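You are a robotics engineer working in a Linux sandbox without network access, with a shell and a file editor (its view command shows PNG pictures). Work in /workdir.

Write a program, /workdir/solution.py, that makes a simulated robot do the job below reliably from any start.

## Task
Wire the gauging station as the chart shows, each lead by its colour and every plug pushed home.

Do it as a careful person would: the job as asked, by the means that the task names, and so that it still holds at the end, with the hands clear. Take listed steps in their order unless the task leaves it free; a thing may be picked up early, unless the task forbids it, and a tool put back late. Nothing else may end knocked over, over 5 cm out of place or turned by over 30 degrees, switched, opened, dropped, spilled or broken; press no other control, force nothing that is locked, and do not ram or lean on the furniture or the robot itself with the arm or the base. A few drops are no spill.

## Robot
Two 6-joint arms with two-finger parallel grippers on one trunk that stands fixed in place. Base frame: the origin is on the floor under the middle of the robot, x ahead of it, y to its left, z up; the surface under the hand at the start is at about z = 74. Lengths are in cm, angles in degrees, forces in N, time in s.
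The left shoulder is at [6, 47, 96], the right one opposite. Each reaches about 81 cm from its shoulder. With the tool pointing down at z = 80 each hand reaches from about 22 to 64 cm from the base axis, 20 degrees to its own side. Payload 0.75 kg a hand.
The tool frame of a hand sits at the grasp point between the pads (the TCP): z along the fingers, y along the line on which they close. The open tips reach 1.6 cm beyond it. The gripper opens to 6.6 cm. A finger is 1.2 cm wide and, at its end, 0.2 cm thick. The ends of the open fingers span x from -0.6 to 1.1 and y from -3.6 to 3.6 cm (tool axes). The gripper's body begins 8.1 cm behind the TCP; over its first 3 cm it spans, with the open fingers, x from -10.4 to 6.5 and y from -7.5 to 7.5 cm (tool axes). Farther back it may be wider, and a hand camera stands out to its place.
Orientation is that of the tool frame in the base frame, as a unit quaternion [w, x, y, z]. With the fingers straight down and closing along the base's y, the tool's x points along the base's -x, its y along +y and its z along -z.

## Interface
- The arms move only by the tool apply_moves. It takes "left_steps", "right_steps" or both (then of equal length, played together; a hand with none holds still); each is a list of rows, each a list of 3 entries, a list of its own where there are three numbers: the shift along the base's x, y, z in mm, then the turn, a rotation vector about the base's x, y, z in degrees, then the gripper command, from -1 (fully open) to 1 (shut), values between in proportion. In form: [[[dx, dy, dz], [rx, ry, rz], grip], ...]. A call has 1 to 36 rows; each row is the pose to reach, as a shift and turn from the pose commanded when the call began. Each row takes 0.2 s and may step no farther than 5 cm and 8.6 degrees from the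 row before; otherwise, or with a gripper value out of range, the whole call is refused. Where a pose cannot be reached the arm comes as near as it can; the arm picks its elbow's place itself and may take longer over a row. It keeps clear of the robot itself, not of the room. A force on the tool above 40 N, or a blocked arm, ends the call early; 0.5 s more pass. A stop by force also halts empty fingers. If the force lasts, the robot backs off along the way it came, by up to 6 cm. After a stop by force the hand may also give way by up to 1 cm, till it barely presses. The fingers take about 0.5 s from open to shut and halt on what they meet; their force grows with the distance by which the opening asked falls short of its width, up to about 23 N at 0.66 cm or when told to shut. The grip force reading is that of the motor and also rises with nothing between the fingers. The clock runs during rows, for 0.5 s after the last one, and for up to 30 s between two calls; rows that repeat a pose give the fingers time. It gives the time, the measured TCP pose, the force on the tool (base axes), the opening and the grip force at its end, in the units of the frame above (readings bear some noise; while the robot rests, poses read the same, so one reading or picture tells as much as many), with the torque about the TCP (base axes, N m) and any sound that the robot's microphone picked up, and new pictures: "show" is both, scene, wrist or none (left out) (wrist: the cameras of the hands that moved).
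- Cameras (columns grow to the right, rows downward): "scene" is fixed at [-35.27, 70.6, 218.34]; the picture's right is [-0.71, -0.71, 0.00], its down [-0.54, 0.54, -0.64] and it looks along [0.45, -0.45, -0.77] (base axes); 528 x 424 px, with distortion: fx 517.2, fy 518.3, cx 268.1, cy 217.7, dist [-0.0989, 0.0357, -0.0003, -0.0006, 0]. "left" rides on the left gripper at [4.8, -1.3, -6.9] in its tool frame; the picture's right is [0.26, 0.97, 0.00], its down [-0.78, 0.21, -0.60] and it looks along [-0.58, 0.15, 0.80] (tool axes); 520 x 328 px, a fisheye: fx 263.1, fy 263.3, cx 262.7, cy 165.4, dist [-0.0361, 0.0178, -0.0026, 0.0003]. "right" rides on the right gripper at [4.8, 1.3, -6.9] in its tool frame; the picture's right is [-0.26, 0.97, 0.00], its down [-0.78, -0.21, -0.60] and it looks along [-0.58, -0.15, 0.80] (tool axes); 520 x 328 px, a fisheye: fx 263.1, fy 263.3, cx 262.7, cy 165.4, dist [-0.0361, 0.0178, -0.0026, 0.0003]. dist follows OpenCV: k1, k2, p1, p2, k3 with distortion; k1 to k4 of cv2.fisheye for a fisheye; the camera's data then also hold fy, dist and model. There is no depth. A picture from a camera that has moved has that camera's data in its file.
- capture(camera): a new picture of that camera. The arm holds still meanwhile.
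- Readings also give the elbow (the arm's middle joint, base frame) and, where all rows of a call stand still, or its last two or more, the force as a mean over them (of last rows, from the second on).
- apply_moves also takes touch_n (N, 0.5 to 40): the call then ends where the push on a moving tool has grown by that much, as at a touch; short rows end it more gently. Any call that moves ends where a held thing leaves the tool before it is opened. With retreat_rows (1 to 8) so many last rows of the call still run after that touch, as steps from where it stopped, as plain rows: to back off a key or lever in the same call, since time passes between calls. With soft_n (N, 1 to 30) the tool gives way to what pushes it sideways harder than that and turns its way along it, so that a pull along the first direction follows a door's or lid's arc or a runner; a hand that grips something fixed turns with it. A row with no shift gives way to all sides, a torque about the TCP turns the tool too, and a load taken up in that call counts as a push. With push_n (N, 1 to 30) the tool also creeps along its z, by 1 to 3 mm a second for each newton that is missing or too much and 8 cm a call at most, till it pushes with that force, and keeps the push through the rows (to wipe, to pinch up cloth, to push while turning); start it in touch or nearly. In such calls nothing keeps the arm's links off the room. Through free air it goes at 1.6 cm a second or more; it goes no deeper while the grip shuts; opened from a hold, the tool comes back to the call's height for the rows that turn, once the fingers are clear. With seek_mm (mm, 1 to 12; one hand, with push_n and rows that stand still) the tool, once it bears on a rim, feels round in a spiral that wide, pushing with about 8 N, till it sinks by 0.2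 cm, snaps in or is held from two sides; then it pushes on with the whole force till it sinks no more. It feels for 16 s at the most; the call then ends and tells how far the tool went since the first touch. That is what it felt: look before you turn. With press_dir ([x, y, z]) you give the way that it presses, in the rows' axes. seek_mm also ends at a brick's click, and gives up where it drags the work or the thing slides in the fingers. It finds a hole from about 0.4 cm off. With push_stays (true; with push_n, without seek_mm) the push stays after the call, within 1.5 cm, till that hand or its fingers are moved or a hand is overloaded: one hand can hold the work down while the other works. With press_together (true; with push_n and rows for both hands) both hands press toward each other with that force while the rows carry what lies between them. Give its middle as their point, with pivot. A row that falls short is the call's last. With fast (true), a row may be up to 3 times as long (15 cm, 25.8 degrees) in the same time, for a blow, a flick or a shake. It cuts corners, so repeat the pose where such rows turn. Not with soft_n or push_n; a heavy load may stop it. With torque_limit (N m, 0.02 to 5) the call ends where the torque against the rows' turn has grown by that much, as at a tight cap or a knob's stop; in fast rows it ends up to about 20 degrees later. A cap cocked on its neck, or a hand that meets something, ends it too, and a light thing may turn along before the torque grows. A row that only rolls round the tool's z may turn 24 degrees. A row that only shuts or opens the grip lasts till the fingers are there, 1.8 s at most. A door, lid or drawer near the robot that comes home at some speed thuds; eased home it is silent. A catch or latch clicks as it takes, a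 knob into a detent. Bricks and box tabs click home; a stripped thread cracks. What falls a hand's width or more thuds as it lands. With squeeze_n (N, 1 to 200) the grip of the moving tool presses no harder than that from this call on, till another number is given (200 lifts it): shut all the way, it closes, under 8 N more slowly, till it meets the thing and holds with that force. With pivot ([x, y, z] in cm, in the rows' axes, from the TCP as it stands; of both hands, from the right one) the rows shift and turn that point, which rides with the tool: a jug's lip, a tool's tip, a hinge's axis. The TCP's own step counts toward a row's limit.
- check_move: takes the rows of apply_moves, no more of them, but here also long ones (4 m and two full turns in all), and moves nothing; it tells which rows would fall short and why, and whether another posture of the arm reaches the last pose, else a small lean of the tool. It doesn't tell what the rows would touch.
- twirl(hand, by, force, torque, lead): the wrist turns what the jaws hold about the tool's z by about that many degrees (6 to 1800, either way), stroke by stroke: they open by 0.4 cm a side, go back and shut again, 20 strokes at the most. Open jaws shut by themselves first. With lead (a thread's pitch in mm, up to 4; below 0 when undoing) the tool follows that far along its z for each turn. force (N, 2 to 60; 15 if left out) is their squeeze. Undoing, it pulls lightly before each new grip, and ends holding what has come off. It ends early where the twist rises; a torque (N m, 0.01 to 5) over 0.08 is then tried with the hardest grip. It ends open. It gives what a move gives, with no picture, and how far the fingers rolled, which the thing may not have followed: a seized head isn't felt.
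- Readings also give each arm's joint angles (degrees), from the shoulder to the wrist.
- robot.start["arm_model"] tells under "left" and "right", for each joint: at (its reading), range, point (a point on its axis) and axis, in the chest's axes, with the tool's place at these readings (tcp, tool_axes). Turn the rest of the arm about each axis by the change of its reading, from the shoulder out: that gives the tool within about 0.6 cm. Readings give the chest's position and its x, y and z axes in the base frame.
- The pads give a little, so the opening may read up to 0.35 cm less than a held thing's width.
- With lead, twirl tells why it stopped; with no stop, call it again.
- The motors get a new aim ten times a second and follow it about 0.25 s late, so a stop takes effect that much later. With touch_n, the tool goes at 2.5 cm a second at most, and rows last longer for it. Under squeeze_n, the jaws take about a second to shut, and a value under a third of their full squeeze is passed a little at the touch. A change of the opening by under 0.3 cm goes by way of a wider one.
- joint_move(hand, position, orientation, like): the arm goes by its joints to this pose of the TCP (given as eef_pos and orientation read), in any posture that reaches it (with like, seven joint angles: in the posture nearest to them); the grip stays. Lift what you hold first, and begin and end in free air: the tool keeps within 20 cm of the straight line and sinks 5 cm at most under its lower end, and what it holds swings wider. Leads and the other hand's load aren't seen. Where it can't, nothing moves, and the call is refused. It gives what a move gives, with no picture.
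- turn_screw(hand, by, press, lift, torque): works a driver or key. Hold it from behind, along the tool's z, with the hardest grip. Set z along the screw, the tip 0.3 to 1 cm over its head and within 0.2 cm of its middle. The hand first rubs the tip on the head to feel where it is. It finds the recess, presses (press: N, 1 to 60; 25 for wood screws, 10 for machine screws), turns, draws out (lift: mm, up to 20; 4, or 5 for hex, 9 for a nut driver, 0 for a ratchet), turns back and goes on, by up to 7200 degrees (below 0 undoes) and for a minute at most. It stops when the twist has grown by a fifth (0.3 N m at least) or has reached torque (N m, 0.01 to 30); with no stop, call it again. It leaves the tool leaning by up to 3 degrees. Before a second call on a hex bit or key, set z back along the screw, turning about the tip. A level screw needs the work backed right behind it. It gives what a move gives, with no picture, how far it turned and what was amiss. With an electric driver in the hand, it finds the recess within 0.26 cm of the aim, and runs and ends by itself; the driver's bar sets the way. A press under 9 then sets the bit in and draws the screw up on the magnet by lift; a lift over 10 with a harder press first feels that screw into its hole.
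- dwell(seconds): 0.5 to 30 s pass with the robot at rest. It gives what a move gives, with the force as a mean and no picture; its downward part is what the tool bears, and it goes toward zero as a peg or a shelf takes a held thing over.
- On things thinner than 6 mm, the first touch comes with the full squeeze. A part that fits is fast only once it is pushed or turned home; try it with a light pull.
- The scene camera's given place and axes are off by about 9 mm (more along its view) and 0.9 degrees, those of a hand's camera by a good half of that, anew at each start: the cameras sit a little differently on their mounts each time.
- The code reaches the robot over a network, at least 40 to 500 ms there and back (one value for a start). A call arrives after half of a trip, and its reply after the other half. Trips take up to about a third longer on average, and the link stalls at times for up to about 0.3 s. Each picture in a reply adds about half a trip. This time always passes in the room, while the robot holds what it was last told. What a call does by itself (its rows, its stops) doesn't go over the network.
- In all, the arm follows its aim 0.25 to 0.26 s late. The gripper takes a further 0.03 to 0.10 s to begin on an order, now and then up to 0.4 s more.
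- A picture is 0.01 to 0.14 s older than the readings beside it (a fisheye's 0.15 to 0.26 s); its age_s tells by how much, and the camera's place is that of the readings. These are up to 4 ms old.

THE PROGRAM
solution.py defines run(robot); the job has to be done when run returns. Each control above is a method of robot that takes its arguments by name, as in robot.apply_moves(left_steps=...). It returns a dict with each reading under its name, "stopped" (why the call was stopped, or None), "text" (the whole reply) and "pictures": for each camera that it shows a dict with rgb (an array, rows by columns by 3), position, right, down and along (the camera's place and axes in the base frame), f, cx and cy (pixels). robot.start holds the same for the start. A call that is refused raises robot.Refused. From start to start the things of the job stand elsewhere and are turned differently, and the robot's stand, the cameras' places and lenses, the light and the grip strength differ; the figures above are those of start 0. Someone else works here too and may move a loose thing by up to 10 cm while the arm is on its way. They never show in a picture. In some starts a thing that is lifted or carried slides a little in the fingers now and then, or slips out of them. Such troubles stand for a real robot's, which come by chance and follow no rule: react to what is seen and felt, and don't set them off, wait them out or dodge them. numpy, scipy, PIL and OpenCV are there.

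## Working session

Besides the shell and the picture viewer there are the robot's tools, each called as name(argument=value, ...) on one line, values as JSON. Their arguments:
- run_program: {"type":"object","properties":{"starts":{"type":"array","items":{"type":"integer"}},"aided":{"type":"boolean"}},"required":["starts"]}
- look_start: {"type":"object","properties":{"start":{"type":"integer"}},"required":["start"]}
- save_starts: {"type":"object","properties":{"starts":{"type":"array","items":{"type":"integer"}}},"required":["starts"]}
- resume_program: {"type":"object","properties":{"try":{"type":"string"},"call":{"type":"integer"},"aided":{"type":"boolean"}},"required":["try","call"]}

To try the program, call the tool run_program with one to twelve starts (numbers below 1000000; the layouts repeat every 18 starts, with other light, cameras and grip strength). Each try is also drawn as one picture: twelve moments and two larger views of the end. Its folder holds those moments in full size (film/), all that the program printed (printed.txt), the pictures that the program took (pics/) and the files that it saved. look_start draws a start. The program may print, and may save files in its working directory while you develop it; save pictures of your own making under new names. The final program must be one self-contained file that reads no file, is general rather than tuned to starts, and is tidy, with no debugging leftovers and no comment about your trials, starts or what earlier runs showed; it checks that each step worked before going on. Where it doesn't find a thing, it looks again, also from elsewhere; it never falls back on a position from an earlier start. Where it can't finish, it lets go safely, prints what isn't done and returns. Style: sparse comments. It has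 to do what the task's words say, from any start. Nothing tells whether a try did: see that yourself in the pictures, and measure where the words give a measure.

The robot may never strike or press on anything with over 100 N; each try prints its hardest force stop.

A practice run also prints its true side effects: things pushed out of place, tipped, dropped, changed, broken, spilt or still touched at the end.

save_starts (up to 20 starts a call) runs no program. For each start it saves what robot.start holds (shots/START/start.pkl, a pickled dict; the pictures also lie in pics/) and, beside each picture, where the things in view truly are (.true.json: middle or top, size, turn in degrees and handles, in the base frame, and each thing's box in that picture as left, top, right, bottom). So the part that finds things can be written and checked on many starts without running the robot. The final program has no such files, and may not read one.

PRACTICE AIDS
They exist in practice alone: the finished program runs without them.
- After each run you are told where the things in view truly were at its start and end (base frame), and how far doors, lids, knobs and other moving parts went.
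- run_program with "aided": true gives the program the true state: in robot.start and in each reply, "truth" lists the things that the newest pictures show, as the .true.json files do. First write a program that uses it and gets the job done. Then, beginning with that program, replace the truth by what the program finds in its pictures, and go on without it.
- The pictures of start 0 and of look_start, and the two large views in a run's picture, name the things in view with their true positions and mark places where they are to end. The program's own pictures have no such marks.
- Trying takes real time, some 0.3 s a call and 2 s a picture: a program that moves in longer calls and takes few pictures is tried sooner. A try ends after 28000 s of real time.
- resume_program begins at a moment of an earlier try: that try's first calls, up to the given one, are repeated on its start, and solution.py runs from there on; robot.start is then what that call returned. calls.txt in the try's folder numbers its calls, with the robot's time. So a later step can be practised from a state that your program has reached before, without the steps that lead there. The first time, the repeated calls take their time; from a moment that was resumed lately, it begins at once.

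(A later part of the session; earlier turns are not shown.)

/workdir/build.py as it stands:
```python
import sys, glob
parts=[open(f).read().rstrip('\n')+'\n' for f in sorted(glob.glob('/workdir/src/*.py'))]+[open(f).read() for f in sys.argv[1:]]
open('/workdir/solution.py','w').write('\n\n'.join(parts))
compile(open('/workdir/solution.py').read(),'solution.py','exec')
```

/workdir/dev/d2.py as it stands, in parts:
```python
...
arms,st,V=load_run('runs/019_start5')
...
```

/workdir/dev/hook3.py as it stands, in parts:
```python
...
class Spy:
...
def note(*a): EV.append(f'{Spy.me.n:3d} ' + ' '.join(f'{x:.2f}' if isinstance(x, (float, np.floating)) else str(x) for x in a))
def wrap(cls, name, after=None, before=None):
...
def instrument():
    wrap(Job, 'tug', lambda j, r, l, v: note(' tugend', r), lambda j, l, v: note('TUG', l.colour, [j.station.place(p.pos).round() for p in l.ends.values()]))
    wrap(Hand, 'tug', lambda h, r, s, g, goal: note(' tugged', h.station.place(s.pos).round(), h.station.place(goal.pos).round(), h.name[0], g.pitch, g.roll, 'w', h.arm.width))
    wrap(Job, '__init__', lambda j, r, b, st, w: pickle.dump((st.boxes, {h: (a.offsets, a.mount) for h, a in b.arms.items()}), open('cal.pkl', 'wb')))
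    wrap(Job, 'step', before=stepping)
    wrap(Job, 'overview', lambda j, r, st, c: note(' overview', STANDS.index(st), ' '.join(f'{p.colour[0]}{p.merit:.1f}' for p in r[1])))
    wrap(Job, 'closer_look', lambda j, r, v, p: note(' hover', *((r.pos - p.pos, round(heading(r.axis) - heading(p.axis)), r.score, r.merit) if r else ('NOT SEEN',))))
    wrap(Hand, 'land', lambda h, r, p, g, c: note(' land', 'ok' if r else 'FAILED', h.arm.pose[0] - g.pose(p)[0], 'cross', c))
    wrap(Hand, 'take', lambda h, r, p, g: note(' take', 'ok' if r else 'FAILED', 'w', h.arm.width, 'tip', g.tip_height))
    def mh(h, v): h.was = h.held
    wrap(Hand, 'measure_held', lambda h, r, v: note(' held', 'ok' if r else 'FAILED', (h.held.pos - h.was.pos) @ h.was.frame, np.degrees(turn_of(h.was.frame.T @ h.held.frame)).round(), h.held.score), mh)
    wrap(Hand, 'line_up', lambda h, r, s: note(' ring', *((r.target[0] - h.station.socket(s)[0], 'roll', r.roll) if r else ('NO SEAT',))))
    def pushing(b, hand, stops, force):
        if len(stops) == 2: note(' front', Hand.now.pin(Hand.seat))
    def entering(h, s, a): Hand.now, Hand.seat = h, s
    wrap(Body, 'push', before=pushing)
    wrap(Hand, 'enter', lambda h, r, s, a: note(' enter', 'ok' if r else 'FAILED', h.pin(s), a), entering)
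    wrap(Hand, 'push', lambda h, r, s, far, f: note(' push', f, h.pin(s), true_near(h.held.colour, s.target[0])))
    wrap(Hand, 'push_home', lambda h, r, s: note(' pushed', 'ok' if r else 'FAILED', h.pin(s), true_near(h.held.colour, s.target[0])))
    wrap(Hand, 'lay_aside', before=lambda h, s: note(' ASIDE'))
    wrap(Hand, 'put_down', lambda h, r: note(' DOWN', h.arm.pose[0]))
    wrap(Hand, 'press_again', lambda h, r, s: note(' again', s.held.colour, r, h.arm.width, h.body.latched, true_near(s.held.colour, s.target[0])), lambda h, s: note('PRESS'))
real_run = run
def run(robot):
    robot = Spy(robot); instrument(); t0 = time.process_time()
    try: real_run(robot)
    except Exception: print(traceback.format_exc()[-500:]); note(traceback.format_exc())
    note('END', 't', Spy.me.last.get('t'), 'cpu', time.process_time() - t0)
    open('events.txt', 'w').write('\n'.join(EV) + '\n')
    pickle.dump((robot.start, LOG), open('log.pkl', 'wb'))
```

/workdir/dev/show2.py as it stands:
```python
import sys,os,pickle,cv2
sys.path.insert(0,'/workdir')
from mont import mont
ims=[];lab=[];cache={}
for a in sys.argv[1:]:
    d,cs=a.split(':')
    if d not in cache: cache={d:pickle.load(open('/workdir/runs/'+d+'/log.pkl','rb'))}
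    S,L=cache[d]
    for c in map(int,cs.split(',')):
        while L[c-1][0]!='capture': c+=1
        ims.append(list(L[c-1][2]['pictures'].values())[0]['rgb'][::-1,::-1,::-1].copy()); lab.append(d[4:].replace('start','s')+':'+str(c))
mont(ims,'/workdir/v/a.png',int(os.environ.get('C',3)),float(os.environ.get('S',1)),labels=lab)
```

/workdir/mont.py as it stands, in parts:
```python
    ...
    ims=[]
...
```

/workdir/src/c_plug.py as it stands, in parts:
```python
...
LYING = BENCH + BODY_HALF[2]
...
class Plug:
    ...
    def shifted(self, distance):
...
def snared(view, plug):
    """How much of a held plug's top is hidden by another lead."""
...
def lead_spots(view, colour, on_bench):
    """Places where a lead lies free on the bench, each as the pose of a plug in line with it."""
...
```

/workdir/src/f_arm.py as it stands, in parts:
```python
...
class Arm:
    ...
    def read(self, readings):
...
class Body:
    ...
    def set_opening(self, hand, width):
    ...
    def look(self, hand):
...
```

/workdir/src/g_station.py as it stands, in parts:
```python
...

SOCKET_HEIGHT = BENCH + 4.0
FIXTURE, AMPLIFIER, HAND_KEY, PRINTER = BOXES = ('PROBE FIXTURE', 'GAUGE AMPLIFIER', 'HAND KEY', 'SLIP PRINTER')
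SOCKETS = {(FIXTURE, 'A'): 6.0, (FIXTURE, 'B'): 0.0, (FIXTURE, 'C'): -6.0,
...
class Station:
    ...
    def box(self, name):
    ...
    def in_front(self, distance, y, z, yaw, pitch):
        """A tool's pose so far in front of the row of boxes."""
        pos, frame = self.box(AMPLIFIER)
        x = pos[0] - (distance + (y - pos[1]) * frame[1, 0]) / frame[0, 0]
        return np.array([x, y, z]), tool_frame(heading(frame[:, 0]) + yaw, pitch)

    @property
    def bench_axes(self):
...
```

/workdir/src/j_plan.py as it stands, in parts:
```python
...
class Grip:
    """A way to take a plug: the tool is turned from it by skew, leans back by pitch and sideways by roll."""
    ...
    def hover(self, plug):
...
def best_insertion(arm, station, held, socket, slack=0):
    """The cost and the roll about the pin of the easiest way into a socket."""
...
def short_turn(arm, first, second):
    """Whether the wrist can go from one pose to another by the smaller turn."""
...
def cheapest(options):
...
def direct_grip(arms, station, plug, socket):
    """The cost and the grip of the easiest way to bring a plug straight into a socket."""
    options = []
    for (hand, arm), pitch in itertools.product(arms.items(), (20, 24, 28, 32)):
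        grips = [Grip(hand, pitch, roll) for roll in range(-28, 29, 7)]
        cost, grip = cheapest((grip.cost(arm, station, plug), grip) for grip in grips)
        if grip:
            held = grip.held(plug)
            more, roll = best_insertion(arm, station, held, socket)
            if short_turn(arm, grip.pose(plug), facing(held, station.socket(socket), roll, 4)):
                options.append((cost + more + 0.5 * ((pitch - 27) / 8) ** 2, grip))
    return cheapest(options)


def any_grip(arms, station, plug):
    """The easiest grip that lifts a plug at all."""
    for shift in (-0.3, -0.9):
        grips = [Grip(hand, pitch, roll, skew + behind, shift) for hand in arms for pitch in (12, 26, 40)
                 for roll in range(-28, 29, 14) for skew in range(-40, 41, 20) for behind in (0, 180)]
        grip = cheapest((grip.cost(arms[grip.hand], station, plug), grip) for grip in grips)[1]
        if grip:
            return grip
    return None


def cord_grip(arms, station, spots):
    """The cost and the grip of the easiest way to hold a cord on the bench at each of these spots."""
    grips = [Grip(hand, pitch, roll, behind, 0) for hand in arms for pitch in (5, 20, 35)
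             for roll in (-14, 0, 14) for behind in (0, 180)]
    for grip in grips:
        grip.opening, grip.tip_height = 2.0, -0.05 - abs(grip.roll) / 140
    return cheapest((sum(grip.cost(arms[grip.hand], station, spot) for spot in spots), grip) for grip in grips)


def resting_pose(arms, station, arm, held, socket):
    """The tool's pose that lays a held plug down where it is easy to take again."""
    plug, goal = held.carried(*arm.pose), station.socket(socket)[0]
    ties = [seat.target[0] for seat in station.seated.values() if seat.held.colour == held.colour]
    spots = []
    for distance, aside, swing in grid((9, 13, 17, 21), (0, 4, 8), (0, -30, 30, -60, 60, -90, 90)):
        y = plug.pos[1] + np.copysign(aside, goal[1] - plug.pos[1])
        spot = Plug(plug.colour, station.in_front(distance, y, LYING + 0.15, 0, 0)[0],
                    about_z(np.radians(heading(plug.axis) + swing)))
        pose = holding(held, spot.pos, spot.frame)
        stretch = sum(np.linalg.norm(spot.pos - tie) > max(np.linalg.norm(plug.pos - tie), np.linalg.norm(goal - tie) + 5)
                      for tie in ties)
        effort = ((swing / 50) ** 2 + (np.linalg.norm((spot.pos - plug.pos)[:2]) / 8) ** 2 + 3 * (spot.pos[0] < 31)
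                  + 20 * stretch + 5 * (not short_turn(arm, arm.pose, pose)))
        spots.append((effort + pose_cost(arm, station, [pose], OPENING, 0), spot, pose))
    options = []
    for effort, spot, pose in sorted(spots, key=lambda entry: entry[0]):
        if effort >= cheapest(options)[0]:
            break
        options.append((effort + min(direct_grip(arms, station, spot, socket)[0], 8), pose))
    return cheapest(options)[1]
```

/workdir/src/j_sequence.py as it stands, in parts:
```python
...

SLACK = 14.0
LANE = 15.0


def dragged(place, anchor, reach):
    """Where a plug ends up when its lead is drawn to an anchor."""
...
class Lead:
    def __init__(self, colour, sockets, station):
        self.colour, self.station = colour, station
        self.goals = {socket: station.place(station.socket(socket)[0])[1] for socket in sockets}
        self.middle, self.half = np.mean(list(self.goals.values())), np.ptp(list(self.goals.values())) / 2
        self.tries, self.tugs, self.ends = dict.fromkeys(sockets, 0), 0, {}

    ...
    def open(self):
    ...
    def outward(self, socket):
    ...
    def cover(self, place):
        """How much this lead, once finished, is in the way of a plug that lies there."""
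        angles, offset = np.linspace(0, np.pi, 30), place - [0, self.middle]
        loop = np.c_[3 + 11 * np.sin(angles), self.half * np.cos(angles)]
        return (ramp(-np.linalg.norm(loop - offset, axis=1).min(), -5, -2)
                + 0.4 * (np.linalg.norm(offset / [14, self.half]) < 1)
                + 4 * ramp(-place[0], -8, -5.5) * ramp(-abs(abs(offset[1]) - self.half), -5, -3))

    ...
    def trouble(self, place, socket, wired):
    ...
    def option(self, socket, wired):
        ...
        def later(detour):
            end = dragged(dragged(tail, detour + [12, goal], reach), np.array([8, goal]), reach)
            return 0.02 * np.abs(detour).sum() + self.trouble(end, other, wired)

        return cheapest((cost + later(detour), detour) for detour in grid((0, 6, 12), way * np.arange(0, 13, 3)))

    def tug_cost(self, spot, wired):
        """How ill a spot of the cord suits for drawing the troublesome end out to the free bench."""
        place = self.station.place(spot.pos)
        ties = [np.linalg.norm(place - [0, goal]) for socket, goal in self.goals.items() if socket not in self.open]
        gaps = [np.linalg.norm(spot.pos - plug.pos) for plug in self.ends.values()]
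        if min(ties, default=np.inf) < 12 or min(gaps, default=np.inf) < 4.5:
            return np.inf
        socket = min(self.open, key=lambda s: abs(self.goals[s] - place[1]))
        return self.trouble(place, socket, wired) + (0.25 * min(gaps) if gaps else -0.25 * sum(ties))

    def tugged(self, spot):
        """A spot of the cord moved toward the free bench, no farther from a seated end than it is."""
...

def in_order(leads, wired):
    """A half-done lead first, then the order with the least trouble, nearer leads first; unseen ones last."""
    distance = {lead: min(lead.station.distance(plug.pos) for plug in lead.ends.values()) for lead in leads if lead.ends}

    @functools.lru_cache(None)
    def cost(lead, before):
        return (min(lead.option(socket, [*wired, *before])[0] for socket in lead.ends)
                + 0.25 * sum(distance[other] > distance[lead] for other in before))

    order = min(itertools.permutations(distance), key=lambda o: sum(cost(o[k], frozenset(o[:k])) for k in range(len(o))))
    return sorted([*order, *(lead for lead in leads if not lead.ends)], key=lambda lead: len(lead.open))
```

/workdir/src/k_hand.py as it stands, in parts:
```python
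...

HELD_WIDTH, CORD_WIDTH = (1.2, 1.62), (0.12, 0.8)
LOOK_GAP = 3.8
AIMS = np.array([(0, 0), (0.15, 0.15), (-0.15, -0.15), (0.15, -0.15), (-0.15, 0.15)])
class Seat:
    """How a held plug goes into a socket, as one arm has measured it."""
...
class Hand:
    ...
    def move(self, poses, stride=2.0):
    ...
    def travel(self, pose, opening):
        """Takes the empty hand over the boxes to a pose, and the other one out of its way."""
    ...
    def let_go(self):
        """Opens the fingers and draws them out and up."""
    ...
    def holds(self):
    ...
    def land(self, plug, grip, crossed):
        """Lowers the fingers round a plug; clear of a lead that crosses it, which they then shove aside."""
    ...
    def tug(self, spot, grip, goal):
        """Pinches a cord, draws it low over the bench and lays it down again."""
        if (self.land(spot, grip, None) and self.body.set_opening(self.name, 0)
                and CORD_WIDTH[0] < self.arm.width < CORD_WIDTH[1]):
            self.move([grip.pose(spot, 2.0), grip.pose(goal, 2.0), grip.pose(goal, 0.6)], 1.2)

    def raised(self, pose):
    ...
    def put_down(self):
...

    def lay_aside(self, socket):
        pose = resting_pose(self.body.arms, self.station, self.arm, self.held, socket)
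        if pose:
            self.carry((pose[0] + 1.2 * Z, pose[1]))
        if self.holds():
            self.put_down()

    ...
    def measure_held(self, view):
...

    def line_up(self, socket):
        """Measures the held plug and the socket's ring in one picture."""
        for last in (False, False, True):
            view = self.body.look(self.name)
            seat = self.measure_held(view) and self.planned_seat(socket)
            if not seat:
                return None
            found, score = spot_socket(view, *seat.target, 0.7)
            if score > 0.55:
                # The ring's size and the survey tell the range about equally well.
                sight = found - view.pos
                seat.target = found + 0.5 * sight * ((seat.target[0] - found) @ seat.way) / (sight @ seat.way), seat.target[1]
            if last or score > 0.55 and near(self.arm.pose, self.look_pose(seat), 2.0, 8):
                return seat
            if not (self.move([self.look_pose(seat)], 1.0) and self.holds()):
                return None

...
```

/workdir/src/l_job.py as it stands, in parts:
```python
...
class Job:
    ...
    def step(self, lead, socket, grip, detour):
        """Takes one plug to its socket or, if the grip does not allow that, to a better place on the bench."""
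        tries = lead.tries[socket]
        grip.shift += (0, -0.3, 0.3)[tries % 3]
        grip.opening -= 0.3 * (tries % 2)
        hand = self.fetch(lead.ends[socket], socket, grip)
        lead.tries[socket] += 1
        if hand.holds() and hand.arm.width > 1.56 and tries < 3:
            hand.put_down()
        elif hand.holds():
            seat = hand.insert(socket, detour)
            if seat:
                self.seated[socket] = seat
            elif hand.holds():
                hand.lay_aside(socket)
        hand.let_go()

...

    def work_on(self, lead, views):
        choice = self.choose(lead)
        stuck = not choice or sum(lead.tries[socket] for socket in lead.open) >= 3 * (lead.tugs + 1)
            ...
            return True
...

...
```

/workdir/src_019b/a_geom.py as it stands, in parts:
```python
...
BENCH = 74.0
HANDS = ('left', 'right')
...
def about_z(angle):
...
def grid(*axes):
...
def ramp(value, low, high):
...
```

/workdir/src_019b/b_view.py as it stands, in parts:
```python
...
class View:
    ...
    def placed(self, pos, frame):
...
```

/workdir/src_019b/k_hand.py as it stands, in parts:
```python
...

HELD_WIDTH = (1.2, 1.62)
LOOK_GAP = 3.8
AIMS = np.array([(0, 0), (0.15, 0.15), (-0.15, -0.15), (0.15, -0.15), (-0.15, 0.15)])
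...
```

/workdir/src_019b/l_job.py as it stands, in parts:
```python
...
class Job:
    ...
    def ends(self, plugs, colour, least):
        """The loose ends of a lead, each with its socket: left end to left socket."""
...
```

View /workdir/v/a.png

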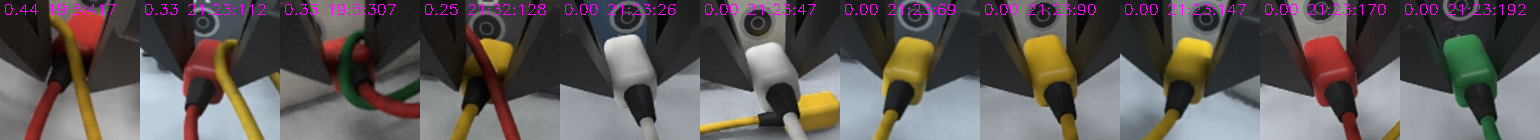

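```bash
cd /workdir && python3 - <<'E'
def sub(f,a,b):
    s=open(f).read(); assert s.count(a)==1,(f,a,s.count(a)); open(f,'w').write(s.replace(a,b))
f='src/j_sequence.py'
s=open(f).read()
a=s.index("    def tug_cost("); b=s.index("def in_order(")
s=s[:a]+'''    def tug(self, spot, wired):
        """The cost of swinging an end onto the free bench by a spot of its cord, and where that spot is to go."""
        place, axes = self.station.place(spot.pos), self.station.bench_axes
        socket = min(self.open, key=lambda s: abs(self.goals[s] - place[1]))
        way = self.outward(socket)
        tie = np.array([4, self.middle - way * self.half])
        radius = np.linalg.norm(place - tie)
        gap = np.linalg.norm(self.ends[socket].pos - spot.pos) if socket in self.ends else 60 - radius
        cost = (0.25 * gap + self.trouble(place, socket, wired)
                + sum(np.linalg.norm(spot.pos - pos) < 2 for pos in self.tugged))
        shorter = radius - np.clip(way * (place[1] - self.goals[socket]) + 7, 0, 7)
        goal = tie + [10, way * np.sqrt(max(shorter ** 2 - 100, 0))]
        ahead = axes @ spot.axis * np.sign(axes @ spot.axis @ (place - tie))
        swing = np.clip(way * np.arctan2(ahead[0], way * ahead[1]), -1.2, 1.2)
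        moved = Plug(self.colour, spot.pos + (goal - place) @ axes, about_z(-swing) @ spot.frame)
        return cost if gap > 4.5 and (radius > 12 or len(self.open) == 2) else np.inf, moved


'''+s[b:]
s=s.replace("SLACK = 14.0\nLANE = 15.0\n","SLACK = 14.0\n")
s=s.replace("self.tries, self.tugs, self.ends = dict.fromkeys(sockets, 0), 0, {}","self.tries, self.tugs, self.tugged, self.ends = dict.fromkeys(sockets, 0), 0, [], {}")
s=s.replace('''            end = dragged(dragged(tail, detour + [12, goal], reach), np.array([8, goal]), reach)
            return 0.02 * np.abs(detour).sum() + self.trouble(end, other, wired)
''','''            end = dragged(dragged(tail, detour + [12, goal], reach), np.array([8, goal]), reach)
            # A slack lead springs straight and shoves its free end toward the bench's edge.
            sprung = end[0] + 0.7 * (reach - np.linalg.norm(end - [8, goal]))
            return 0.02 * np.abs(detour).sum() + self.trouble(end, other, wired) + 8 * ramp(sprung - BENCH_DEPTH, -8, 0)
''')
s=s.replace("return (ramp(-np.linalg.norm(loop","return (1.5 * ramp(-np.linalg.norm(loop")
open(f,'w').write(s)
f='src/g_station.py'
sub(f,"SOCKET_HEIGHT = BENCH + 4.0\n","SOCKET_HEIGHT, BENCH_DEPTH = BENCH + 4.0, 27.0\n")
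sub(f,'''        pos, frame = self.box(AMPLIFIER)
        local = (points - pos) @ frame
        free = (np.abs(local[..., 0] + 17) < 22) & (np.abs(local[..., 1] + 3) < 55)
        close = free & (local[..., 0] > -1)
''','''        distance, along = np.moveaxis(self.place(points), -1, 0)
        free = (-5 < distance) & (distance < BENCH_DEPTH + 0.5) & (np.abs(along + 3) < 55)
        close = free & (distance < 1)
''')
f='src/j_plan.py'
s=open(f).read()
a=s.index("def cord_grip("); b=s.index("def resting_pose(")
s=s[:a]+'''def cord_grip(arms, station, spot, goal):
    """The cost and the grip of the easiest way to take a cord from one spot of the bench to another."""
    options = []
    for (hand, arm), pitch, roll, behind in itertools.product(arms.items(), (5, 20, 35), (-14, 0, 14), (0, 180)):
        grip = Grip(hand, pitch, roll, behind, 0)
        grip.opening, grip.tip_height = 2.0, grip.tip_height - 0.35
        if short_turn(arm, grip.pose(spot), grip.pose(goal)):
            options.append((grip.cost(arm, station, spot) + grip.cost(arm, station, goal), grip))
    return cheapest(options)


'''+s[b:]
s=s.replace("def resting_pose(arms, station, arm, held, socket):","def resting_pose(arms, station, arm, held, socket, least_swing):")
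s=s.replace("grid((9, 13, 17, 21), (0, 4, 8)","grid((9, 12, 15, 18), (0, 4, 8)")
s=s.replace("+ 20 * stretch + 5 *","+ 20 * (stretch + (abs(swing) < least_swing)) + 5 *")
open(f,'w').write(s)
f='src/k_hand.py'
sub(f,"HELD_WIDTH, CORD_WIDTH = (1.2, 1.62), (0.12, 0.8)\n","HELD_WIDTH = (1.2, 1.62)\n")
sub(f,'''        if (self.land(spot, grip, None) and self.body.set_opening(self.name, 0)
                and CORD_WIDTH[0] < self.arm.width < CORD_WIDTH[1]):
            self.move([grip.pose(spot, 2.0), grip.pose(goal, 2.0), grip.pose(goal, 0.6)], 1.2)
''','''        if self.land(spot, grip, None) and self.body.set_opening(self.name, 0) and self.arm.width < 1.0:
            self.move([grip.pose(spot, 4.0), grip.pose(goal, 4.0), grip.pose(goal, 0.8)], 1.2)
''')
sub(f,'''    def lay_aside(self, socket):
        pose = resting_pose(self.body.arms, self.station, self.arm, self.held, socket)
''','''    def lay_aside(self, socket, least_swing=0):
        pose = resting_pose(self.body.arms, self.station, self.arm, self.held, socket, least_swing)
''')
sub(f,'''    def line_up(self, socket):''','''    def is_snared(self):
        view = self.body.look(self.name)
        self.measure_held(view)
        return snared(view.placed(*self.arm.mount), self.held) > 0.1

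    def line_up(self, socket):''')
f='src/l_job.py'
sub(f,'''        if hand.holds() and hand.arm.width > 1.56 and tries < 3:
            hand.put_down()
''','''        if hand.holds() and tries < 5 and (hand.arm.width > 1.56 or hand.is_snared()):
            # Laid crosswise, the plug can be had without the other lead.
            hand.lay_aside(socket, 60)
''')
s=open(f).read()
a=s.index("        options = []\n        for cost, spot in sorted(((lead.tug_cost"); b=s.index("    def work_on(")
s=s[:a]+'''        options = []
        for cost, goal, spot in sorted(((*lead.tug(spot, self.wired), spot) for spot in spots), key=lambda entry: entry[0]):
            if cost >= cheapest(options)[0]:
                break
            more, grip = cord_grip(self.body.arms, self.station, spot, goal)
            options.append((cost + more, (spot, goal, grip)))
        if not cheapest(options)[1]:
            return False
        aim, goal, grip = cheapest(options)[1]
        lead.tugged.append(aim.pos)
        hand = self.hands[grip.hand]
        hand.travel(grip.hover(aim), grip.opening)
        seen = lead_spots(self.body.look(hand.name), lead.colour, self.station.on_bench)
        gap, spot = cheapest((np.linalg.norm(spot.pos - aim.pos), spot) for spot in seen)
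        if gap < 2.5:
            spot = spot.shifted((aim.pos - spot.pos) @ spot.axis)
            hand.tug(aim.moved(spot.pos - aim.pos), grip, goal)
        hand.let_go()
        return True

'''+s[b:]
open(f,'w').write(s)
f='dev/hook3.py'
sub(f,"before=lambda h, s: note(' ASIDE'))","before=lambda h, s, w=0: note(' ASIDE'))\n    wrap(Hand, 'is_snared', lambda h, r: r and note(' SNARED'))")
sub(f,"real_run = run\n",'''RESUME = None
def resumed(body, start):
    d, call = RESUME; boxes, cal = pickle.load(open(d + '/cal.pkl', 'rb')); st = Station(boxes)
    for h, a in body.arms.items(): a.offsets, a.mount = cal[h]; a.mount_fits = [0] * 9
    W = {'red': [(FIXTURE, 'A'), (AMPLIFIER, '2')], 'yellow': [(FIXTURE, 'B'), (AMPLIFIER, '3')], 'blue': [(FIXTURE, 'C'), (AMPLIFIER, '1')], 'green': [(AMPLIFIER, 'KEY'), (HAND_KEY, 'KEY')], 'white': [(AMPLIFIER, 'PRINT'), (PRINTER, 'DATA')]}
    for l in open(d + '/events.txt'):
        if l[:3].strip().isdigit() and int(l.split()[0]) <= call:
            if ' STEP ' in l: c, hand, pi = re.search(r'STEP (\\w+) .* m\\S+ (\\w+) (\\S+) ', l).groups()
            if ' pushed ok' in l:
                y = float(re.findall(r'\\(\\[(.*?)\\]', l)[0].split(',')[1]); s = min(W[c], key=lambda s: abs(st.socket(s)[0][1] - y))
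                held = Grip(hand, int(pi), 0).held(Plug(c, np.array([30, 0, LYING]), np.eye(3)))
                st.seated[s] = Seat(hand, held, st.socket(s), best_insertion(body.arms[hand], st, held, s, 1)[1])
    body.latched = len(st.seated)
    return st, W
real_run = run
''')
sub(f,"    robot = Spy(robot); instrument()","""    global survey
    if RESUME:
        survey = resumed; robot.start['pictures'] = {h: robot.capture(camera=h)['pictures'][h] for h in HANDS}
    robot = Spy(robot); instrument()""")
E
OMP_NUM_THREADS=1 python3 dev/e3.py; grep -n "capture\|^ *24[0-9]" runs/021_start23/calls.txt | sed -n '60,75p' | cut -c1-80; awk '$1>=236 && $1<=253' runs/021_start23/events.txt | cut -c1-60 | tail -4
```

```text
0 0.3s  | gKE 0.2(8.6) 0,-9 r1.5 | rA 0.2(12.0) 0,9 l0.7 | yB 0.3(17.3) 6,6 l1.4 | wDA 0.5(12.4) 0,-3 r1.1 | bC 3.0(4.7) 0,0 l0.5
1 0.3s  | rA 2.1(4.6) 0,9 l2.2 | gKE 0.6(7.9) 0,-6 r0.7 | wDA 0.6(18.7) 0,-12 r1.1 | bC 0.7(29.2) 0,6 l0.9 | yB 1.5(16.7) 0,9 l0.5
2 0.3s  | rA 0.2(8.7) 0,9 l0.8 | yB 2.9(3.1) 0,6 l3.0 | gKE 0.5(1.4) 0,9 r0.5 | wDA 0.6(23.5) 0,-12 r1.1 | bC 1.8(4.1) 0,0 l0.6
3 0.3s  | y3 1.1(2.4) 0,-12 r2.9 | wDA 1.1(11.8) 0,-9 r1.6 | rA 0.8(1.2) 0,0 l0.6 | gKE 0.6(13.8) 0,-6 r0.7 | bC 1.4(8.9) 0,0 l0.7
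4 0.3s  | bC 1.4(1.7) 0,0 l0.6 | yB 0.5(1.1) 0,9 l0.5 | rA 0.7(9.7) 6,0 l0.7 | gKE 0.3(16.3) 0,-6 r0.7 | wDA 0.6(26.1) 0,-12 r1.3
5 0.3s  | rA 0.2(10.3) 0,9 l0.8 | y3 2.5(6.1) 0,-12 NONE | gKE 0.3(15.8) 0,-6 r0.7 | wDA 2.4(22.3) 12,-0 r1.6 | bC 1.9(9.6) 0,0 l1.2
6 0.3s  | wDA 0.2(10.6) 0,-9 r1.1 | gKE 1.0(5.5) 0,9 r0.5 | rA 0.5(10.3) 0,0 l0.8 | bC 1.4(23.9) 0,6 l0.5 | yB 1.1(20.1) 12,6 l0.5
7 0.3s  | yB 0.2(1.5) 0,9 l2.1 | wDA 0.2(16.4) 0,-9 r1.1 | rA 0.7(3.8) 12,3 l0.5 | gKE 1.8(21.9) 0,-6 r1.0 | bC 2.5(2.5) 6,0 l0.6
8 0.3s  | wDA 0.2(9.2) 0,-9 r1.2 | gKE 1.1(5.2) 6,6 r0.6 | yB 1.6(20.3) 0,9 l1.5 | rA 0.5(25.5) 0,3 l0.6 | bC 1.0(10.0) 0,3 l0.7
9 0.3s  | wDA 0.3(1.9) 0,-9 r1.0 | rA 0.2(17.8) 0,9 l1.7 | y3 1.1(2.3) 0,-12 r0.9 | gKE 1.4(8.9) 6,-0 r1.0 | bC 1.5(9.2) 0,0 l1.9
10 0.3s  | bC 1.2(1.3) 0,9 l0.5 | y3 0.8(0.9) 0,-9 r2.4 | rA 1.1(9.9) 12,0 l0.8 | gKE 0.6(8.5) 0,-6 r0.7 | wDA 1.5(21.5) 6,-9 r2.2
11 0.3s  | wDA 0.2(8.3) 0,-9 r1.3 | rA 0.2(18.5) 0,9 l1.1 | gKE 1.0(3.1) 0,9 r0.5 | yB 0.9(17.1) 0,6 l0.5 | bC 0.9(9.8) 0,0 l0.8
12 0.3s  | rA 2.2(5.6) 0,9 l2.9 | y3 1.0(1.0) 0,-3 r1.4 | wDA 0.2(29.2) 0,-9 r1.1 | gKE 1.6(4.2) 0,-6 r0.7 | bC 0.9(9.7) 0,0 l0.6
13 0.3s  | gKE 0.9(1.4) 0,9 r0.8 | yB 1.0(11.3) 0,12 l0.9 | wDA 0.7(15.4) 12,-3 r1.0 | rA 0.7(10.4) 6,3 l0.6 | bC 0.9(10.0) 0,0 l0.6
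14 0.3s  | wDA 2.2(3.2) 0,-9 NONE | yB 0.5(13.7) 0,9 l0.6 | rA 2.6(12.3) 12,0 NONE | gKE 0.9(16.4) 0,-6 r0.8 | bC 3.0(8.0) 0,0 l1.6
15 0.3s  | wDA 0.2(7.9) 0,-9 r1.1 | bC 1.3(1.5) 0,9 l0.5 | yB 0.6(17.7) 0,9 l0.7 | rA 2.0(13.4) 6,3 l0.8 | gKE 2.5(7.8) 0,-6 r0.7
16 0.3s  | rA 2.1(6.2) 0,9 l2.3 | y3 2.0(6.1) 0,-12 r4.4 | gKE 0.8(6.9) 0,-6 r0.7 | wDA 1.2(18.6) 0,-3 r1.2 | bC 2.3(3.2) 0,0 l0.5
17 0.3s  | yB 0.3(1.3) 0,9 l0.6 | r2 1.1(1.5) 0,-0 r0.7 | gKE 0.3(12.0) 0,-6 r0.7 | wDA 0.6(24.5) 0,-12 r1.3 | bC 1.0(9.5) 0,0 l1.2
248:248 486.2 s apply_moves
249:249 487.7 s apply_moves
252:252 493.4 s capture
253:253 493.7 s capture
255:255 497.3 s capture
256:256 497.6 s capture
258:258 502.3 s capture
259:259 502.6 s capture
261:261 505.7 s capture
262:262 505.9 s capture
265:265 517.2 s capture
273:273 534.0 s capture
274:274 534.2 s capture
276:276 537.9 s capture
277:277 538.2 s capture
279:279 542.9 s capture
248 heard snap
248  push 12 [ 0.89 -0.01 -0.15] ([45.0, 16.5, 77.9], 94)
248  pushed ok [ 0.89 -0.01 -0.15] ([45.0, 16.5, 77.9], 94)
253  overview 0 
```

```bash
cd /workdir && cat > dev/res.sh <<'E'
#!/bin/bash
# res.sh run call [extra hook]
echo "RESUME = ('/workdir/runs/$1', $2)" > /tmp/res.py
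python3 /workdir/build.py /workdir/dev/hook3.py /tmp/res.py $3
E
chmod +x dev/res.sh; sed -n '249,252p' runs/021_start23/calls.txt; dev/res.sh 021_start23 251
```

```text
249 487.7 s apply_moves
250 490.0 s apply_moves
251 493.3 s apply_moves
252 493.4 s capture
```

resume_program(try="021_start23", call=251, aided=true)

```text
start 23: the program ran to its end; ended at 737 s after 117 calls; force stops 0; side effects: none; picture: runs/022_start23/film.png
truly, at the start (base frame, cm): red lead middle [36.5, -7.3, 74.3]; red plug middle [32.1, 14.8, 74.7], turned -66.0 degrees; red plug middle [40.9, -29.3, 74.7], turned 121.0 degrees; yellow lead middle [41.7, 3.0, 74.3]; yellow plug middle [41.5, 25.4, 74.7], turned -143.0 degrees; yellow plug middle [42.0, -19.5, 74.7], turned 51.0 degrees; blue lead middle [23.4, -0.3, 74.3]; blue plug middle [24.6, 16.1, 74.7], turned 98.0 degrees; blue plug middle [22.2, -16.8, 74.7], turned -76.0 degrees; green lead middle [31.8, -9.6, 74.3]; green plug middle [30.2, 6.9, 74.7], turned 110.0 degrees; green plug middle [33.4, -25.9, 74.7], turned -55.0 degrees; white lead middle [39.7, -15.8, 74.3]; white plug middle [36.1, 4.4, 74.7], turned -122.0 degrees; white plug middle [43.2, -35.9, 74.7], turned 81.0 degrees; wiring chart middle [74.5, -7.9, 92.3], turned -84.0 degrees
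truly, at the end (base frame, cm): red lead middle [36.3, 12.8, 75.8]; red plug middle [45.1, 28.5, 78.0], turned -90.0 degrees; red plug middle [45.1, -1.6, 78.0], turned -93.0 degrees; yellow lead middle [36.8, 9.1, 76.6]; yellow plug middle [45.0, 22.5, 77.9], turned -106.0 degrees; yellow plug middle [45.0, -6.9, 78.0], turned 88.0 degrees; blue lead middle [36.5, 9.7, 76.7]; blue plug middle [45.1, 16.5, 78.0], turned -98.0 degrees; blue plug middle [45.1, 3.8, 78.0], turned -144.0 degrees; green lead middle [37.1, -21.3, 76.7]; green plug middle [45.1, -12.4, 78.0], turned -173.0 degrees; green plug middle [45.1, -29.5, 78.0], turned 92.0 degrees; white lead middle [36.3, -30.7, 75.8]; white plug middle [45.1, -17.8, 78.0], turned 101.0 degrees
```

```bash
cd /workdir && python3 dev/ev.py runs/022_start23; S=0.75 C=4 python3 dev/show2.py 022_start23:$(grep "TUG\|STEP" runs/022_start23/events.txt | awk '{printf "%s%d", (NR>1?",":""), $1-1}')
```

```text
== runs/022_start23 115 calls t 736.60 cpu 5.51 steps 1
 o1 o2 o3
12 TUG blue tugged [21. 20.] [14.  9.] l 35 0 w 0.04
24 b1 (23,1,-115) l32/-14 take w1.41 ok0.8[45.0,92]
44 PRESS y:True,w1.41[45.0,92]
```

View /workdir/v/a.png

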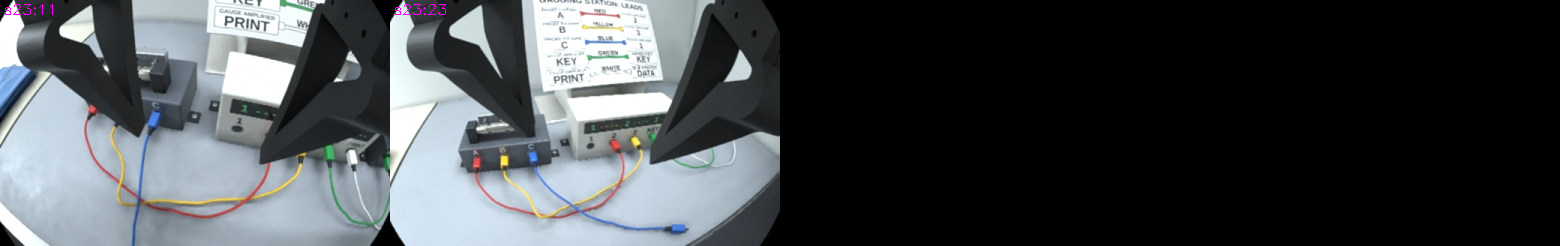

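```bash
cd /workdir && python3 build.py dev/hook3.py && cp -r src src_022
```

```text
(no output)
```

run_program(starts=[41,50,37,38,42,48], aided=true)

```text
start 41: the program ran to its end; ended at 656 s after 329 calls; force stops 0; side effects: none; picture: runs/023_start41/film.png
truly, at the start (base frame, cm): red lead middle [36.5, -7.3, 74.3]; red plug middle [32.1, 14.8, 74.7], turned -66.0 degrees; red plug middle [40.9, -29.3, 74.7], turned 121.0 degrees; yellow lead middle [41.7, 3.0, 74.3]; yellow plug middle [41.5, 25.4, 74.7], turned -143.0 degrees; yellow plug middle [42.0, -19.5, 74.7], turned 51.0 degrees; blue lead middle [23.4, -0.3, 74.3]; blue plug middle [24.6, 16.1, 74.7], turned 98.0 degrees; blue plug middle [22.2, -16.8, 74.7], turned -76.0 degrees; green lead middle [31.8, -9.6, 74.3]; green plug middle [30.2, 6.9, 74.7], turned 110.0 degrees; green plug middle [33.4, -25.9, 74.7], turned -55.0 degrees; white lead middle [39.7, -15.8, 74.3]; white plug middle [36.1, 4.4, 74.7], turned -122.0 degrees; white plug middle [43.2, -35.9, 74.7], turned 81.0 degrees; wiring chart middle [74.5, -7.9, 92.3], turned -84.0 degrees
truly, at the end (base frame, cm): red lead middle [36.3, 13.2, 75.8]; red plug middle [45.1, 28.5, 78.0], turned -92.0 degrees; red plug middle [45.1, -1.6, 78.0], turned 92.0 degrees; yellow lead middle [36.3, 7.1, 75.7]; yellow plug middle [45.1, 22.5, 78.0], turned -92.0 degrees; yellow plug middle [45.1, -7.0, 78.0], turned 99.0 degrees; blue lead middle [36.5, 9.8, 76.6]; blue plug middle [45.1, 16.5, 78.0], turned -94.0 degrees; blue plug middle [45.1, 3.8, 78.0], turned -130.0 degrees; green lead middle [37.2, -21.3, 76.5]; green plug middle [45.1, -12.4, 78.0], turned 98.0 degrees; green plug middle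 [45.1, -29.5, 78.0], turned 90.0 degrees; white lead middle [36.2, -30.5, 76.2]; white plug middle [45.1, -17.8, 78.0], turned 91.0 degrees; white plug middle [45.1, -42.5, 78.0], turned 89.0 degrees

start 50: the program ran to its end; ended at 701 s after 380 calls; force stops 0; side effects: none; picture: runs/023_start50/film.png
truly, at the start (base frame, cm): red lead middle [41.8, -5.2, 74.3]; red plug middle [43.1, 16.2, 74.7], turned 0.0 degrees; red plug middle [38.1, -26.8, 74.7], turned 120.0 degrees; yellow lead middle [38.7, 3.9, 74.4]; yellow plug middle [38.8, 26.3, 74.7], turned 37.0 degrees; yellow plug middle [42.0, -18.1, 74.8], turned -69.0 degrees; blue lead middle [22.9, 3.7, 74.3]; blue plug middle [23.5, 20.2, 74.7], turned 101.0 degrees; blue plug middle [22.3, -12.7, 74.7], turned -74.0 degrees; green lead middle [29.4, -13.0, 74.3]; green plug middle [30.3, 3.5, 74.7], turned 101.0 degrees; green plug middle [28.5, -29.4, 74.7], turned -63.0 degrees; white lead middle [43.6, -16.5, 74.4]; white plug middle [41.3, 3.7, 74.8], turned 105.0 degrees; white plug middle [44.4, -36.9, 74.7], turned -22.0 degrees
truly, at the end (base frame, cm): red lead middle [36.6, 14.3, 75.7]; red plug middle [45.1, 28.5, 78.0], turned -91.0 degrees; red plug middle [45.1, -1.6, 78.0], turned -99.0 degrees; yellow lead middle [38.0, 7.0, 76.1]; yellow plug middle [45.1, 22.5, 78.0], turned -90.0 degrees; yellow plug middle [45.1, -7.0, 78.0], turned 173.0 degrees; blue lead middle [36.5, 9.7, 76.7]; blue plug middle [45.1, 16.5, 78.0], turned -48.0 degrees; blue plug middle [45.1, 3.8, 78.0], turned 96.0 degrees; green lead middle [37.1, -21.4, 76.9]; green plug middle [45.1, -12.4, 78.0], turned -160.0 degrees; green plug middle [45.1, -29.5, 78.0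], turned 87.0 degrees; white lead middle [36.3, -30.3, 75.9]; white plug middle [45.1, -17.8, 78.0], turned 41.0 degrees; white plug middle [45.1, -42.5, 78.0], turned 88.0 degrees

start 37: the program ran to its end; ended at 607 s after 320 calls; force stops 0; side effects: none; picture: runs/023_start37/film.png
truly, at the start (base frame, cm): red lead middle [47.6, -5.8, 74.3]; red plug middle [48.6, 16.6, 74.7], turned -84.0 degrees; red plug middle [46.7, -28.3, 74.7], turned 89.0 degrees; yellow lead middle [43.6, 8.0, 74.3]; yellow plug middle [41.6, 30.4, 74.7], turned -94.0 degrees; yellow plug middle [44.6, -14.5, 74.7], turned 88.0 degrees; blue lead middle [36.0, -5.4, 74.5]; blue plug middle [31.5, 10.4, 74.7], turned -9.0 degrees; blue plug middle [39.9, -21.5, 74.8], turned -80.0 degrees; green lead middle [36.8, -16.1, 74.3]; green plug middle [36.4, 0.2, 74.7], turned 115.0 degrees; green plug middle [35.7, -32.5, 74.7], turned 68.0 degrees; white lead middle [42.5, -18.7, 74.3]; white plug middle [47.1, 1.3, 74.7], turned -145.0 degrees; white plug middle [38.2, -38.7, 74.7], turned 67.0 degrees
truly, at the end (base frame, cm): red lead middle [41.3, 13.0, 75.8]; red plug middle [50.1, 28.5, 78.0], turned -91.0 degrees; red plug middle [50.1, -1.5, 78.0], turned 89.0 degrees; yellow lead middle [41.0, 7.3, 75.9]; yellow plug middle [50.1, 22.5, 78.0], turned -90.0 degrees; yellow plug middle [50.1, -7.0, 78.0], turned -95.0 degrees; blue lead middle [41.5, 9.7, 76.6]; blue plug middle [50.1, 16.5, 78.0], turned -86.0 degrees; blue plug middle [50.1, 3.8, 78.0], turned 93.0 degrees; green lead middle [42.2, -21.3, 76.5]; green plug middle [50.1, -12.4, 78.0], turned 82.0 degrees; green plug middle [50.1, -29.5, 78.0], turned 90.0 degrees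; white lead middle [41.1, -30.4, 76.3]; white plug middle [50.1, -17.8, 78.0], turned 88.0 degrees; white plug middle [50.1, -42.5, 78.0], turned 88.0 degrees

start 38: the program ran to its end; ended at 674 s after 335 calls; force stops 0; side effects: none; picture: runs/023_start38/film.png
truly, at the start (base frame, cm): red lead middle [41.2, -6.0, 74.3]; red plug middle [39.3, 16.4, 74.7], turned 138.0 degrees; red plug middle [43.1, -28.4, 74.8], turned -85.0 degrees; yellow lead middle [48.0, 1.1, 74.3]; yellow plug middle [48.8, 23.5, 74.7], turned -145.0 degrees; yellow plug middle [47.1, -21.4, 74.7], turned 49.0 degrees; blue lead middle [31.0, 8.9, 74.3]; blue plug middle [30.4, 25.4, 74.7], turned 104.0 degrees; blue plug middle [31.5, -7.6, 74.7], turned -70.0 degrees; green lead middle [36.0, -26.0, 74.3]; green plug middle [35.2, -9.6, 74.7], turned 107.0 degrees; green plug middle [36.8, -42.5, 74.7], turned -58.0 degrees; white lead middle [43.7, -18.1, 74.3]; white plug middle [47.0, 2.1, 74.7], turned -138.0 degrees; white plug middle [40.3, -38.3, 74.7], turned 80.0 degrees
truly, at the end (base frame, cm): red lead middle [41.3, 13.2, 75.9]; red plug middle [50.1, 28.5, 78.0], turned -88.0 degrees; red plug middle [50.1, -1.5, 78.0], turned 89.0 degrees; yellow lead middle [41.1, 7.4, 75.7]; yellow plug middle [50.1, 22.5, 78.0], turned -94.0 degrees; yellow plug middle [50.1, -7.0, 78.0], turned -93.0 degrees; blue lead middle [41.5, 9.8, 76.7]; blue plug middle [50.1, 16.5, 78.0], turned -90.0 degrees; blue plug middle [50.1, 3.8, 78.0], turned 90.0 degrees; green lead middle [42.2, -21.3, 76.5]; green plug middle [50.1, -12.4, 78.0], turned 143.0 degrees; green plug middle [50.1, -29.5, 78.0], turned 90.0 degrees; white lead middle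 [41.1, -30.4, 76.3]; white plug middle [50.1, -17.8, 78.0], turned 100.0 degrees; white plug middle [50.1, -42.5, 78.0], turned 90.0 degrees

start 42: the program ran to its end; ended at 774 s after 380 calls; force stops 2, the hardest at 100 N; side effects: none; picture: runs/023_start42/film.png
truly, at the start (base frame, cm): red lead middle [32.8, -8.8, 74.3]; red plug middle [37.9, 12.9, 74.7], turned 27.0 degrees; red plug middle [28.4, -30.6, 74.7], turned -31.0 degrees; yellow lead middle [42.7, 7.4, 74.3]; yellow plug middle [39.7, 29.6, 74.7], turned 133.0 degrees; yellow plug middle [45.9, -14.9, 74.7], turned -61.0 degrees; blue lead middle [33.4, -3.9, 74.5]; blue plug middle [33.6, 12.5, 74.7], turned -71.0 degrees; blue plug middle [35.8, -20.2, 74.7], turned -66.0 degrees; green lead middle [39.4, -24.1, 74.3]; green plug middle [35.7, -8.0, 74.7], turned -123.0 degrees; green plug middle [44.5, -39.7, 74.7], turned 101.0 degrees; white lead middle [40.7, -6.3, 74.3]; white plug middle [43.9, 13.9, 74.7], turned -122.0 degrees; white plug middle [38.4, -26.7, 74.7], turned 20.0 degrees
truly, at the end (base frame, cm): red lead middle [41.1, 13.6, 76.8]; red plug middle [50.1, 28.5, 78.0], turned -91.0 degrees; red plug middle [50.1, -1.6, 78.0], turned -90.0 degrees; yellow lead middle [40.9, 8.2, 76.2]; yellow plug middle [50.1, 22.5, 78.0], turned -95.0 degrees; yellow plug middle [50.1, -7.0, 78.0], turned -164.0 degrees; blue lead middle [41.9, 10.8, 76.6]; blue plug middle [50.1, 16.5, 78.0], turned -90.0 degrees; blue plug middle [50.1, 3.8, 78.0], turned 91.0 degrees; green lead middle [42.3, -21.4, 76.4]; green plug middle [50.1, -12.4, 78.0], turned 97.0 degrees; green plug middle [50.1, -29.5, 78.0], turned 91.0 degrees; white lead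 middle [41.1, -30.0, 76.2]; white plug middle [50.1, -17.8, 78.0], turned 90.0 degrees; white plug middle [50.1, -42.5, 78.0], turned 91.0 degrees

start 48: the program ran to its end; ended at 624 s after 340 calls; force stops 0; side effects: none; picture: runs/023_start48/film.png
truly, at the start (base frame, cm): red lead middle [48.7, -5.9, 74.3]; red plug middle [49.3, 16.6, 74.7], turned -77.0 degrees; red plug middle [48.2, -28.3, 74.7], turned 53.0 degrees; yellow lead middle [41.6, 9.1, 74.3]; yellow plug middle [37.3, 31.1, 74.7], turned -125.0 degrees; yellow plug middle [45.9, -13.0, 74.7], turned 72.0 degrees; blue lead middle [29.3, -1.6, 74.3]; blue plug middle [29.0, 14.9, 74.7], turned 104.0 degrees; blue plug middle [29.6, -18.1, 74.7], turned -71.0 degrees; green lead middle [33.3, -21.3, 74.3]; green plug middle [34.5, -4.8, 74.7], turned 100.0 degrees; green plug middle [32.1, -37.7, 74.7], turned -65.0 degrees; white lead middle [39.3, -10.2, 74.3]; white plug middle [38.0, 10.2, 74.7], turned -106.0 degrees; white plug middle [39.0, -30.7, 74.7], turned 76.0 degrees
truly, at the end (base frame, cm): red lead middle [41.5, 13.2, 75.8]; red plug middle [50.1, 28.5, 78.0], turned -89.0 degrees; red plug middle [50.1, -1.6, 78.0], turned 91.0 degrees; yellow lead middle [41.2, 7.8, 75.7]; yellow plug middle [50.1, 22.5, 78.0], turned -91.0 degrees; yellow plug middle [50.1, -7.0, 78.0], turned -92.0 degrees; blue lead middle [41.5, 9.7, 76.7]; blue plug middle [50.1, 16.5, 78.0], turned -94.0 degrees; blue plug middle [50.1, 3.8, 78.0], turned 93.0 degrees; green lead middle [42.1, -21.4, 76.8]; green plug middle [50.1, -12.4, 78.0], turned 105.0 degrees; green plug middle [50.1, -29.5, 78.0], turned 91.0 degrees; white lead middle [41.3, -30.5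, 75.9]; white plug middle [50.1, -17.8, 78.0], turned 118.0 degrees; white plug middle [50.1, -42.5, 78.0], turned 89.0 degrees
```

```bash
cd /workdir && python3 dev/ev.py -q runs/023_start* | sed 's/ take w1\.[34][0-9]\b//' | grep -v '[0-9]$' ; grep -n -B7 -A3 STOP runs/023_start42/events.txt | cut -d- -f2- | cut -c1-140
```

```text
66 bC (20,17,103) l24/7 ok0.9[50.1,88]
113 yB (10,37,94) l24/0 ok0.9[50.1,88]
206 wDAT (13,-29,-99) r24/0 ok1.0[50.0,87]
18 rA (12,23,95) l24/0 ok0.9[50.0,88]
64 y3 (4,-15,-91) r24/28 ok1.0[50.1,88]
209 bC (21,32,89) l28/7 SNARED  ASIDE DOWN
18 rA (15,22,101) l24/14 SNARED  ASIDE DOWN
33 rA (12,18,50) l28/0 h(-0.2,0.2,9)
238 b1 (23,2,-116) l32/-14 h(0.1,0.5,0)
63 gKEY (16,-1,99) r28/0 x(0.8,4.1)
87 gKEY (12,-22,-37) r28/0 x(-3.4,-1.7)
110 yB (12,26,82) l24/0 ok0.9[50.1,88]
154 rA (13,19,76) l24/-7 ! LANDFAIL
163 rA (14,19,86) l24/-7 LANDFAIL
172 rA (13,20,79) l24/-7 x(-4.1,3.6) SNARED  ASIDE DOWN
209 rA (13,22,64) l28/0 HELDFAIL SNARED  ASIDE DOWN
223 rA (15,19,7) l28/0 x(-0.8,2.5)
290 bC (15,36,90) l28/0 ok0.9[50.0,87]
18 rA (2,24,83) l24/-28 ok0.9[50.0,88]
119 wDAT (12,-24,-91) r24/0 ok1.0[50.1,88]
207 bC (22,22,90) l28/7 SNARED  ASIDE DOWN
21 wDAT (2,-30,-80) r20/21 ok1.0[45.1,88]
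119 yB (10,23,80) l28/0 ok1.0[45.1,88]
265 bC (23,27,88) l24/21 h(0.2,-0.5,-1) ok0.9[45.0,87]
148  push 6 [ 0.6   0.03 -0.08] ([49.7, -7.0, 78.0], 90)
149 heard snap
149  push 12 [ 1.02  0.04 -0.08] ([50.1, -7.0, 78.0], 90)
149  pushed ok [ 1.02  0.04 -0.08] ([50.1, -7.0, 78.0], 90)
154  overview 0 r2.7 b2.6 r2.2 b1.7 b2.5
154 STEP red A [13.39 19.13 74.53] 76 m2.7 left 24 -7 0 try 0 detour [0. 0.]
156  hover [-0.34  0.54 -0.01] 6 0.80 2.41
88:159 STOP stopped in row 4 (left hand): the force on the tool passed its limit at 40 N (the readings are from after the 
159  land FAILED [ 0.08 -0.32  1.37] cross None
163  overview 0 b2.5 r2.3 r2.1 b2.6
163 STEP red A [13.65 19.23 74.72] 86 m2.1 left 24 -7 0 try 1 detour [0. 0.]
-
191  land ok [ 0.04 -0.18  0.03] cross None
193  tugged [ 22. -14.] [14. -9.] r 5 0 w 0.28
195  tugend True
198  overview 0 b2.5 b2.4 r2.3 r2.8 b2.5 r1.5
198 STEP red A [13.6  19.02 74.63] 43 m2.3 left 28 0 0 try 3 detour [6. 3.]
200  hover [-0.09  0.12  0.07] 3 0.74 1.84
203  land ok [-0.28 -0.31 -0.  ] cross [-4.08  3.05]
112:204 STOP stopped in row 1 (left hand): the force on the tool passed its limit at 100 N (the readings are from after the
204 heard thud
204  take FAILED w 0.28 tip 0.35
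209  overview 0 r2.7 b2.6 b2.5 r1.6 r2.8 b2.6
```

```bash
cd /workdir && python3 - <<'E'
import pickle
S,L=pickle.load(open('/workdir/runs/023_start42/log.pkl','rb'))
for k in [156,157,158]+list(range(200,206)):
    n,kw,r=L[k]
    if 'left_width' in r: print(k+1,len(kw['left_steps']),[round(x,1) for x in kw['left_steps'][-1][0]],r['left_eef_pos'],r['left_width'],r['left_gripper_force'],r['left_wrist_force'],[(t['centre'],t['tilt']) for t in r.get('truth',[]) if t['name']=='red plug'][:1])
print(L[203][2]['stopped'])
E
S=1 C=3 python3 dev/show2.py 023_start42:153,156,165,197,200,208
```

```text
157 4 [2.2, 11.9, -24.4] [37.16, 11.46, 78.1] 2.69 0.1 [0.4, -1.0, 4.5] [([37.8, 12.2, 74.7], 90)]
158 5 [7.4, -3.5, -15.9] [37.51, 11.27, 77.56] 2.8 2.7 [-12.7, 14.2, 25.3] [([37.9, 12.3, 74.7], 90)]
159 4 [0.0, 1.8, -13.3] [37.63, 11.13, 77.62] 3.0 0.3 [2.4, -3.6, 2.8] [([38.1, 12.3, 74.7], 90)]
201 5 [-18.8, -27.9, -17.8] [34.51, 7.98, 78.41] 2.38 0.1 [-6.5, 13.2, 2.9] [([37.7, 12.1, 74.7], 90)]
202 5 [-0.4, -1.0, -20.9] [34.57, 7.63, 76.59] 2.38 0.1 [-0.2, 0.8, 5.2] [([37.7, 12.0, 74.7], 90)]
203 9 [32.0, 33.9, 7.0] [37.03, 10.53, 76.42] 2.41 0.7 [6.4, -14.8, -4.8] [([38.7, 13.6, 74.7], 90)]
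204 4 [0.0, 0.0, 0.0] [37.08, 10.66, 76.39] 0.28 29.0 [-0.7, 2.0, 0.9] [([37.8, 14.7, 75.4], 109)]
205 4 [0.0, 0.0, 0.0] [37.08, 10.58, 76.48] 2.69 0.0 [0.2, 0.2, -0.4] [([38.2, 15.1, 75.0], 100)]
206 10 [-8.5, -9.8, 151.1] [36.46, 9.67, 90.41] 2.69 0.1 [0.5, -1.5, -7.4] [([38.1, 15.1, 75.0], 101)]
stopped in row 1 (left hand): the force on the tool passed its limit at 100 N (the readings are from after the stop); the commanded pose is now the measured one
```

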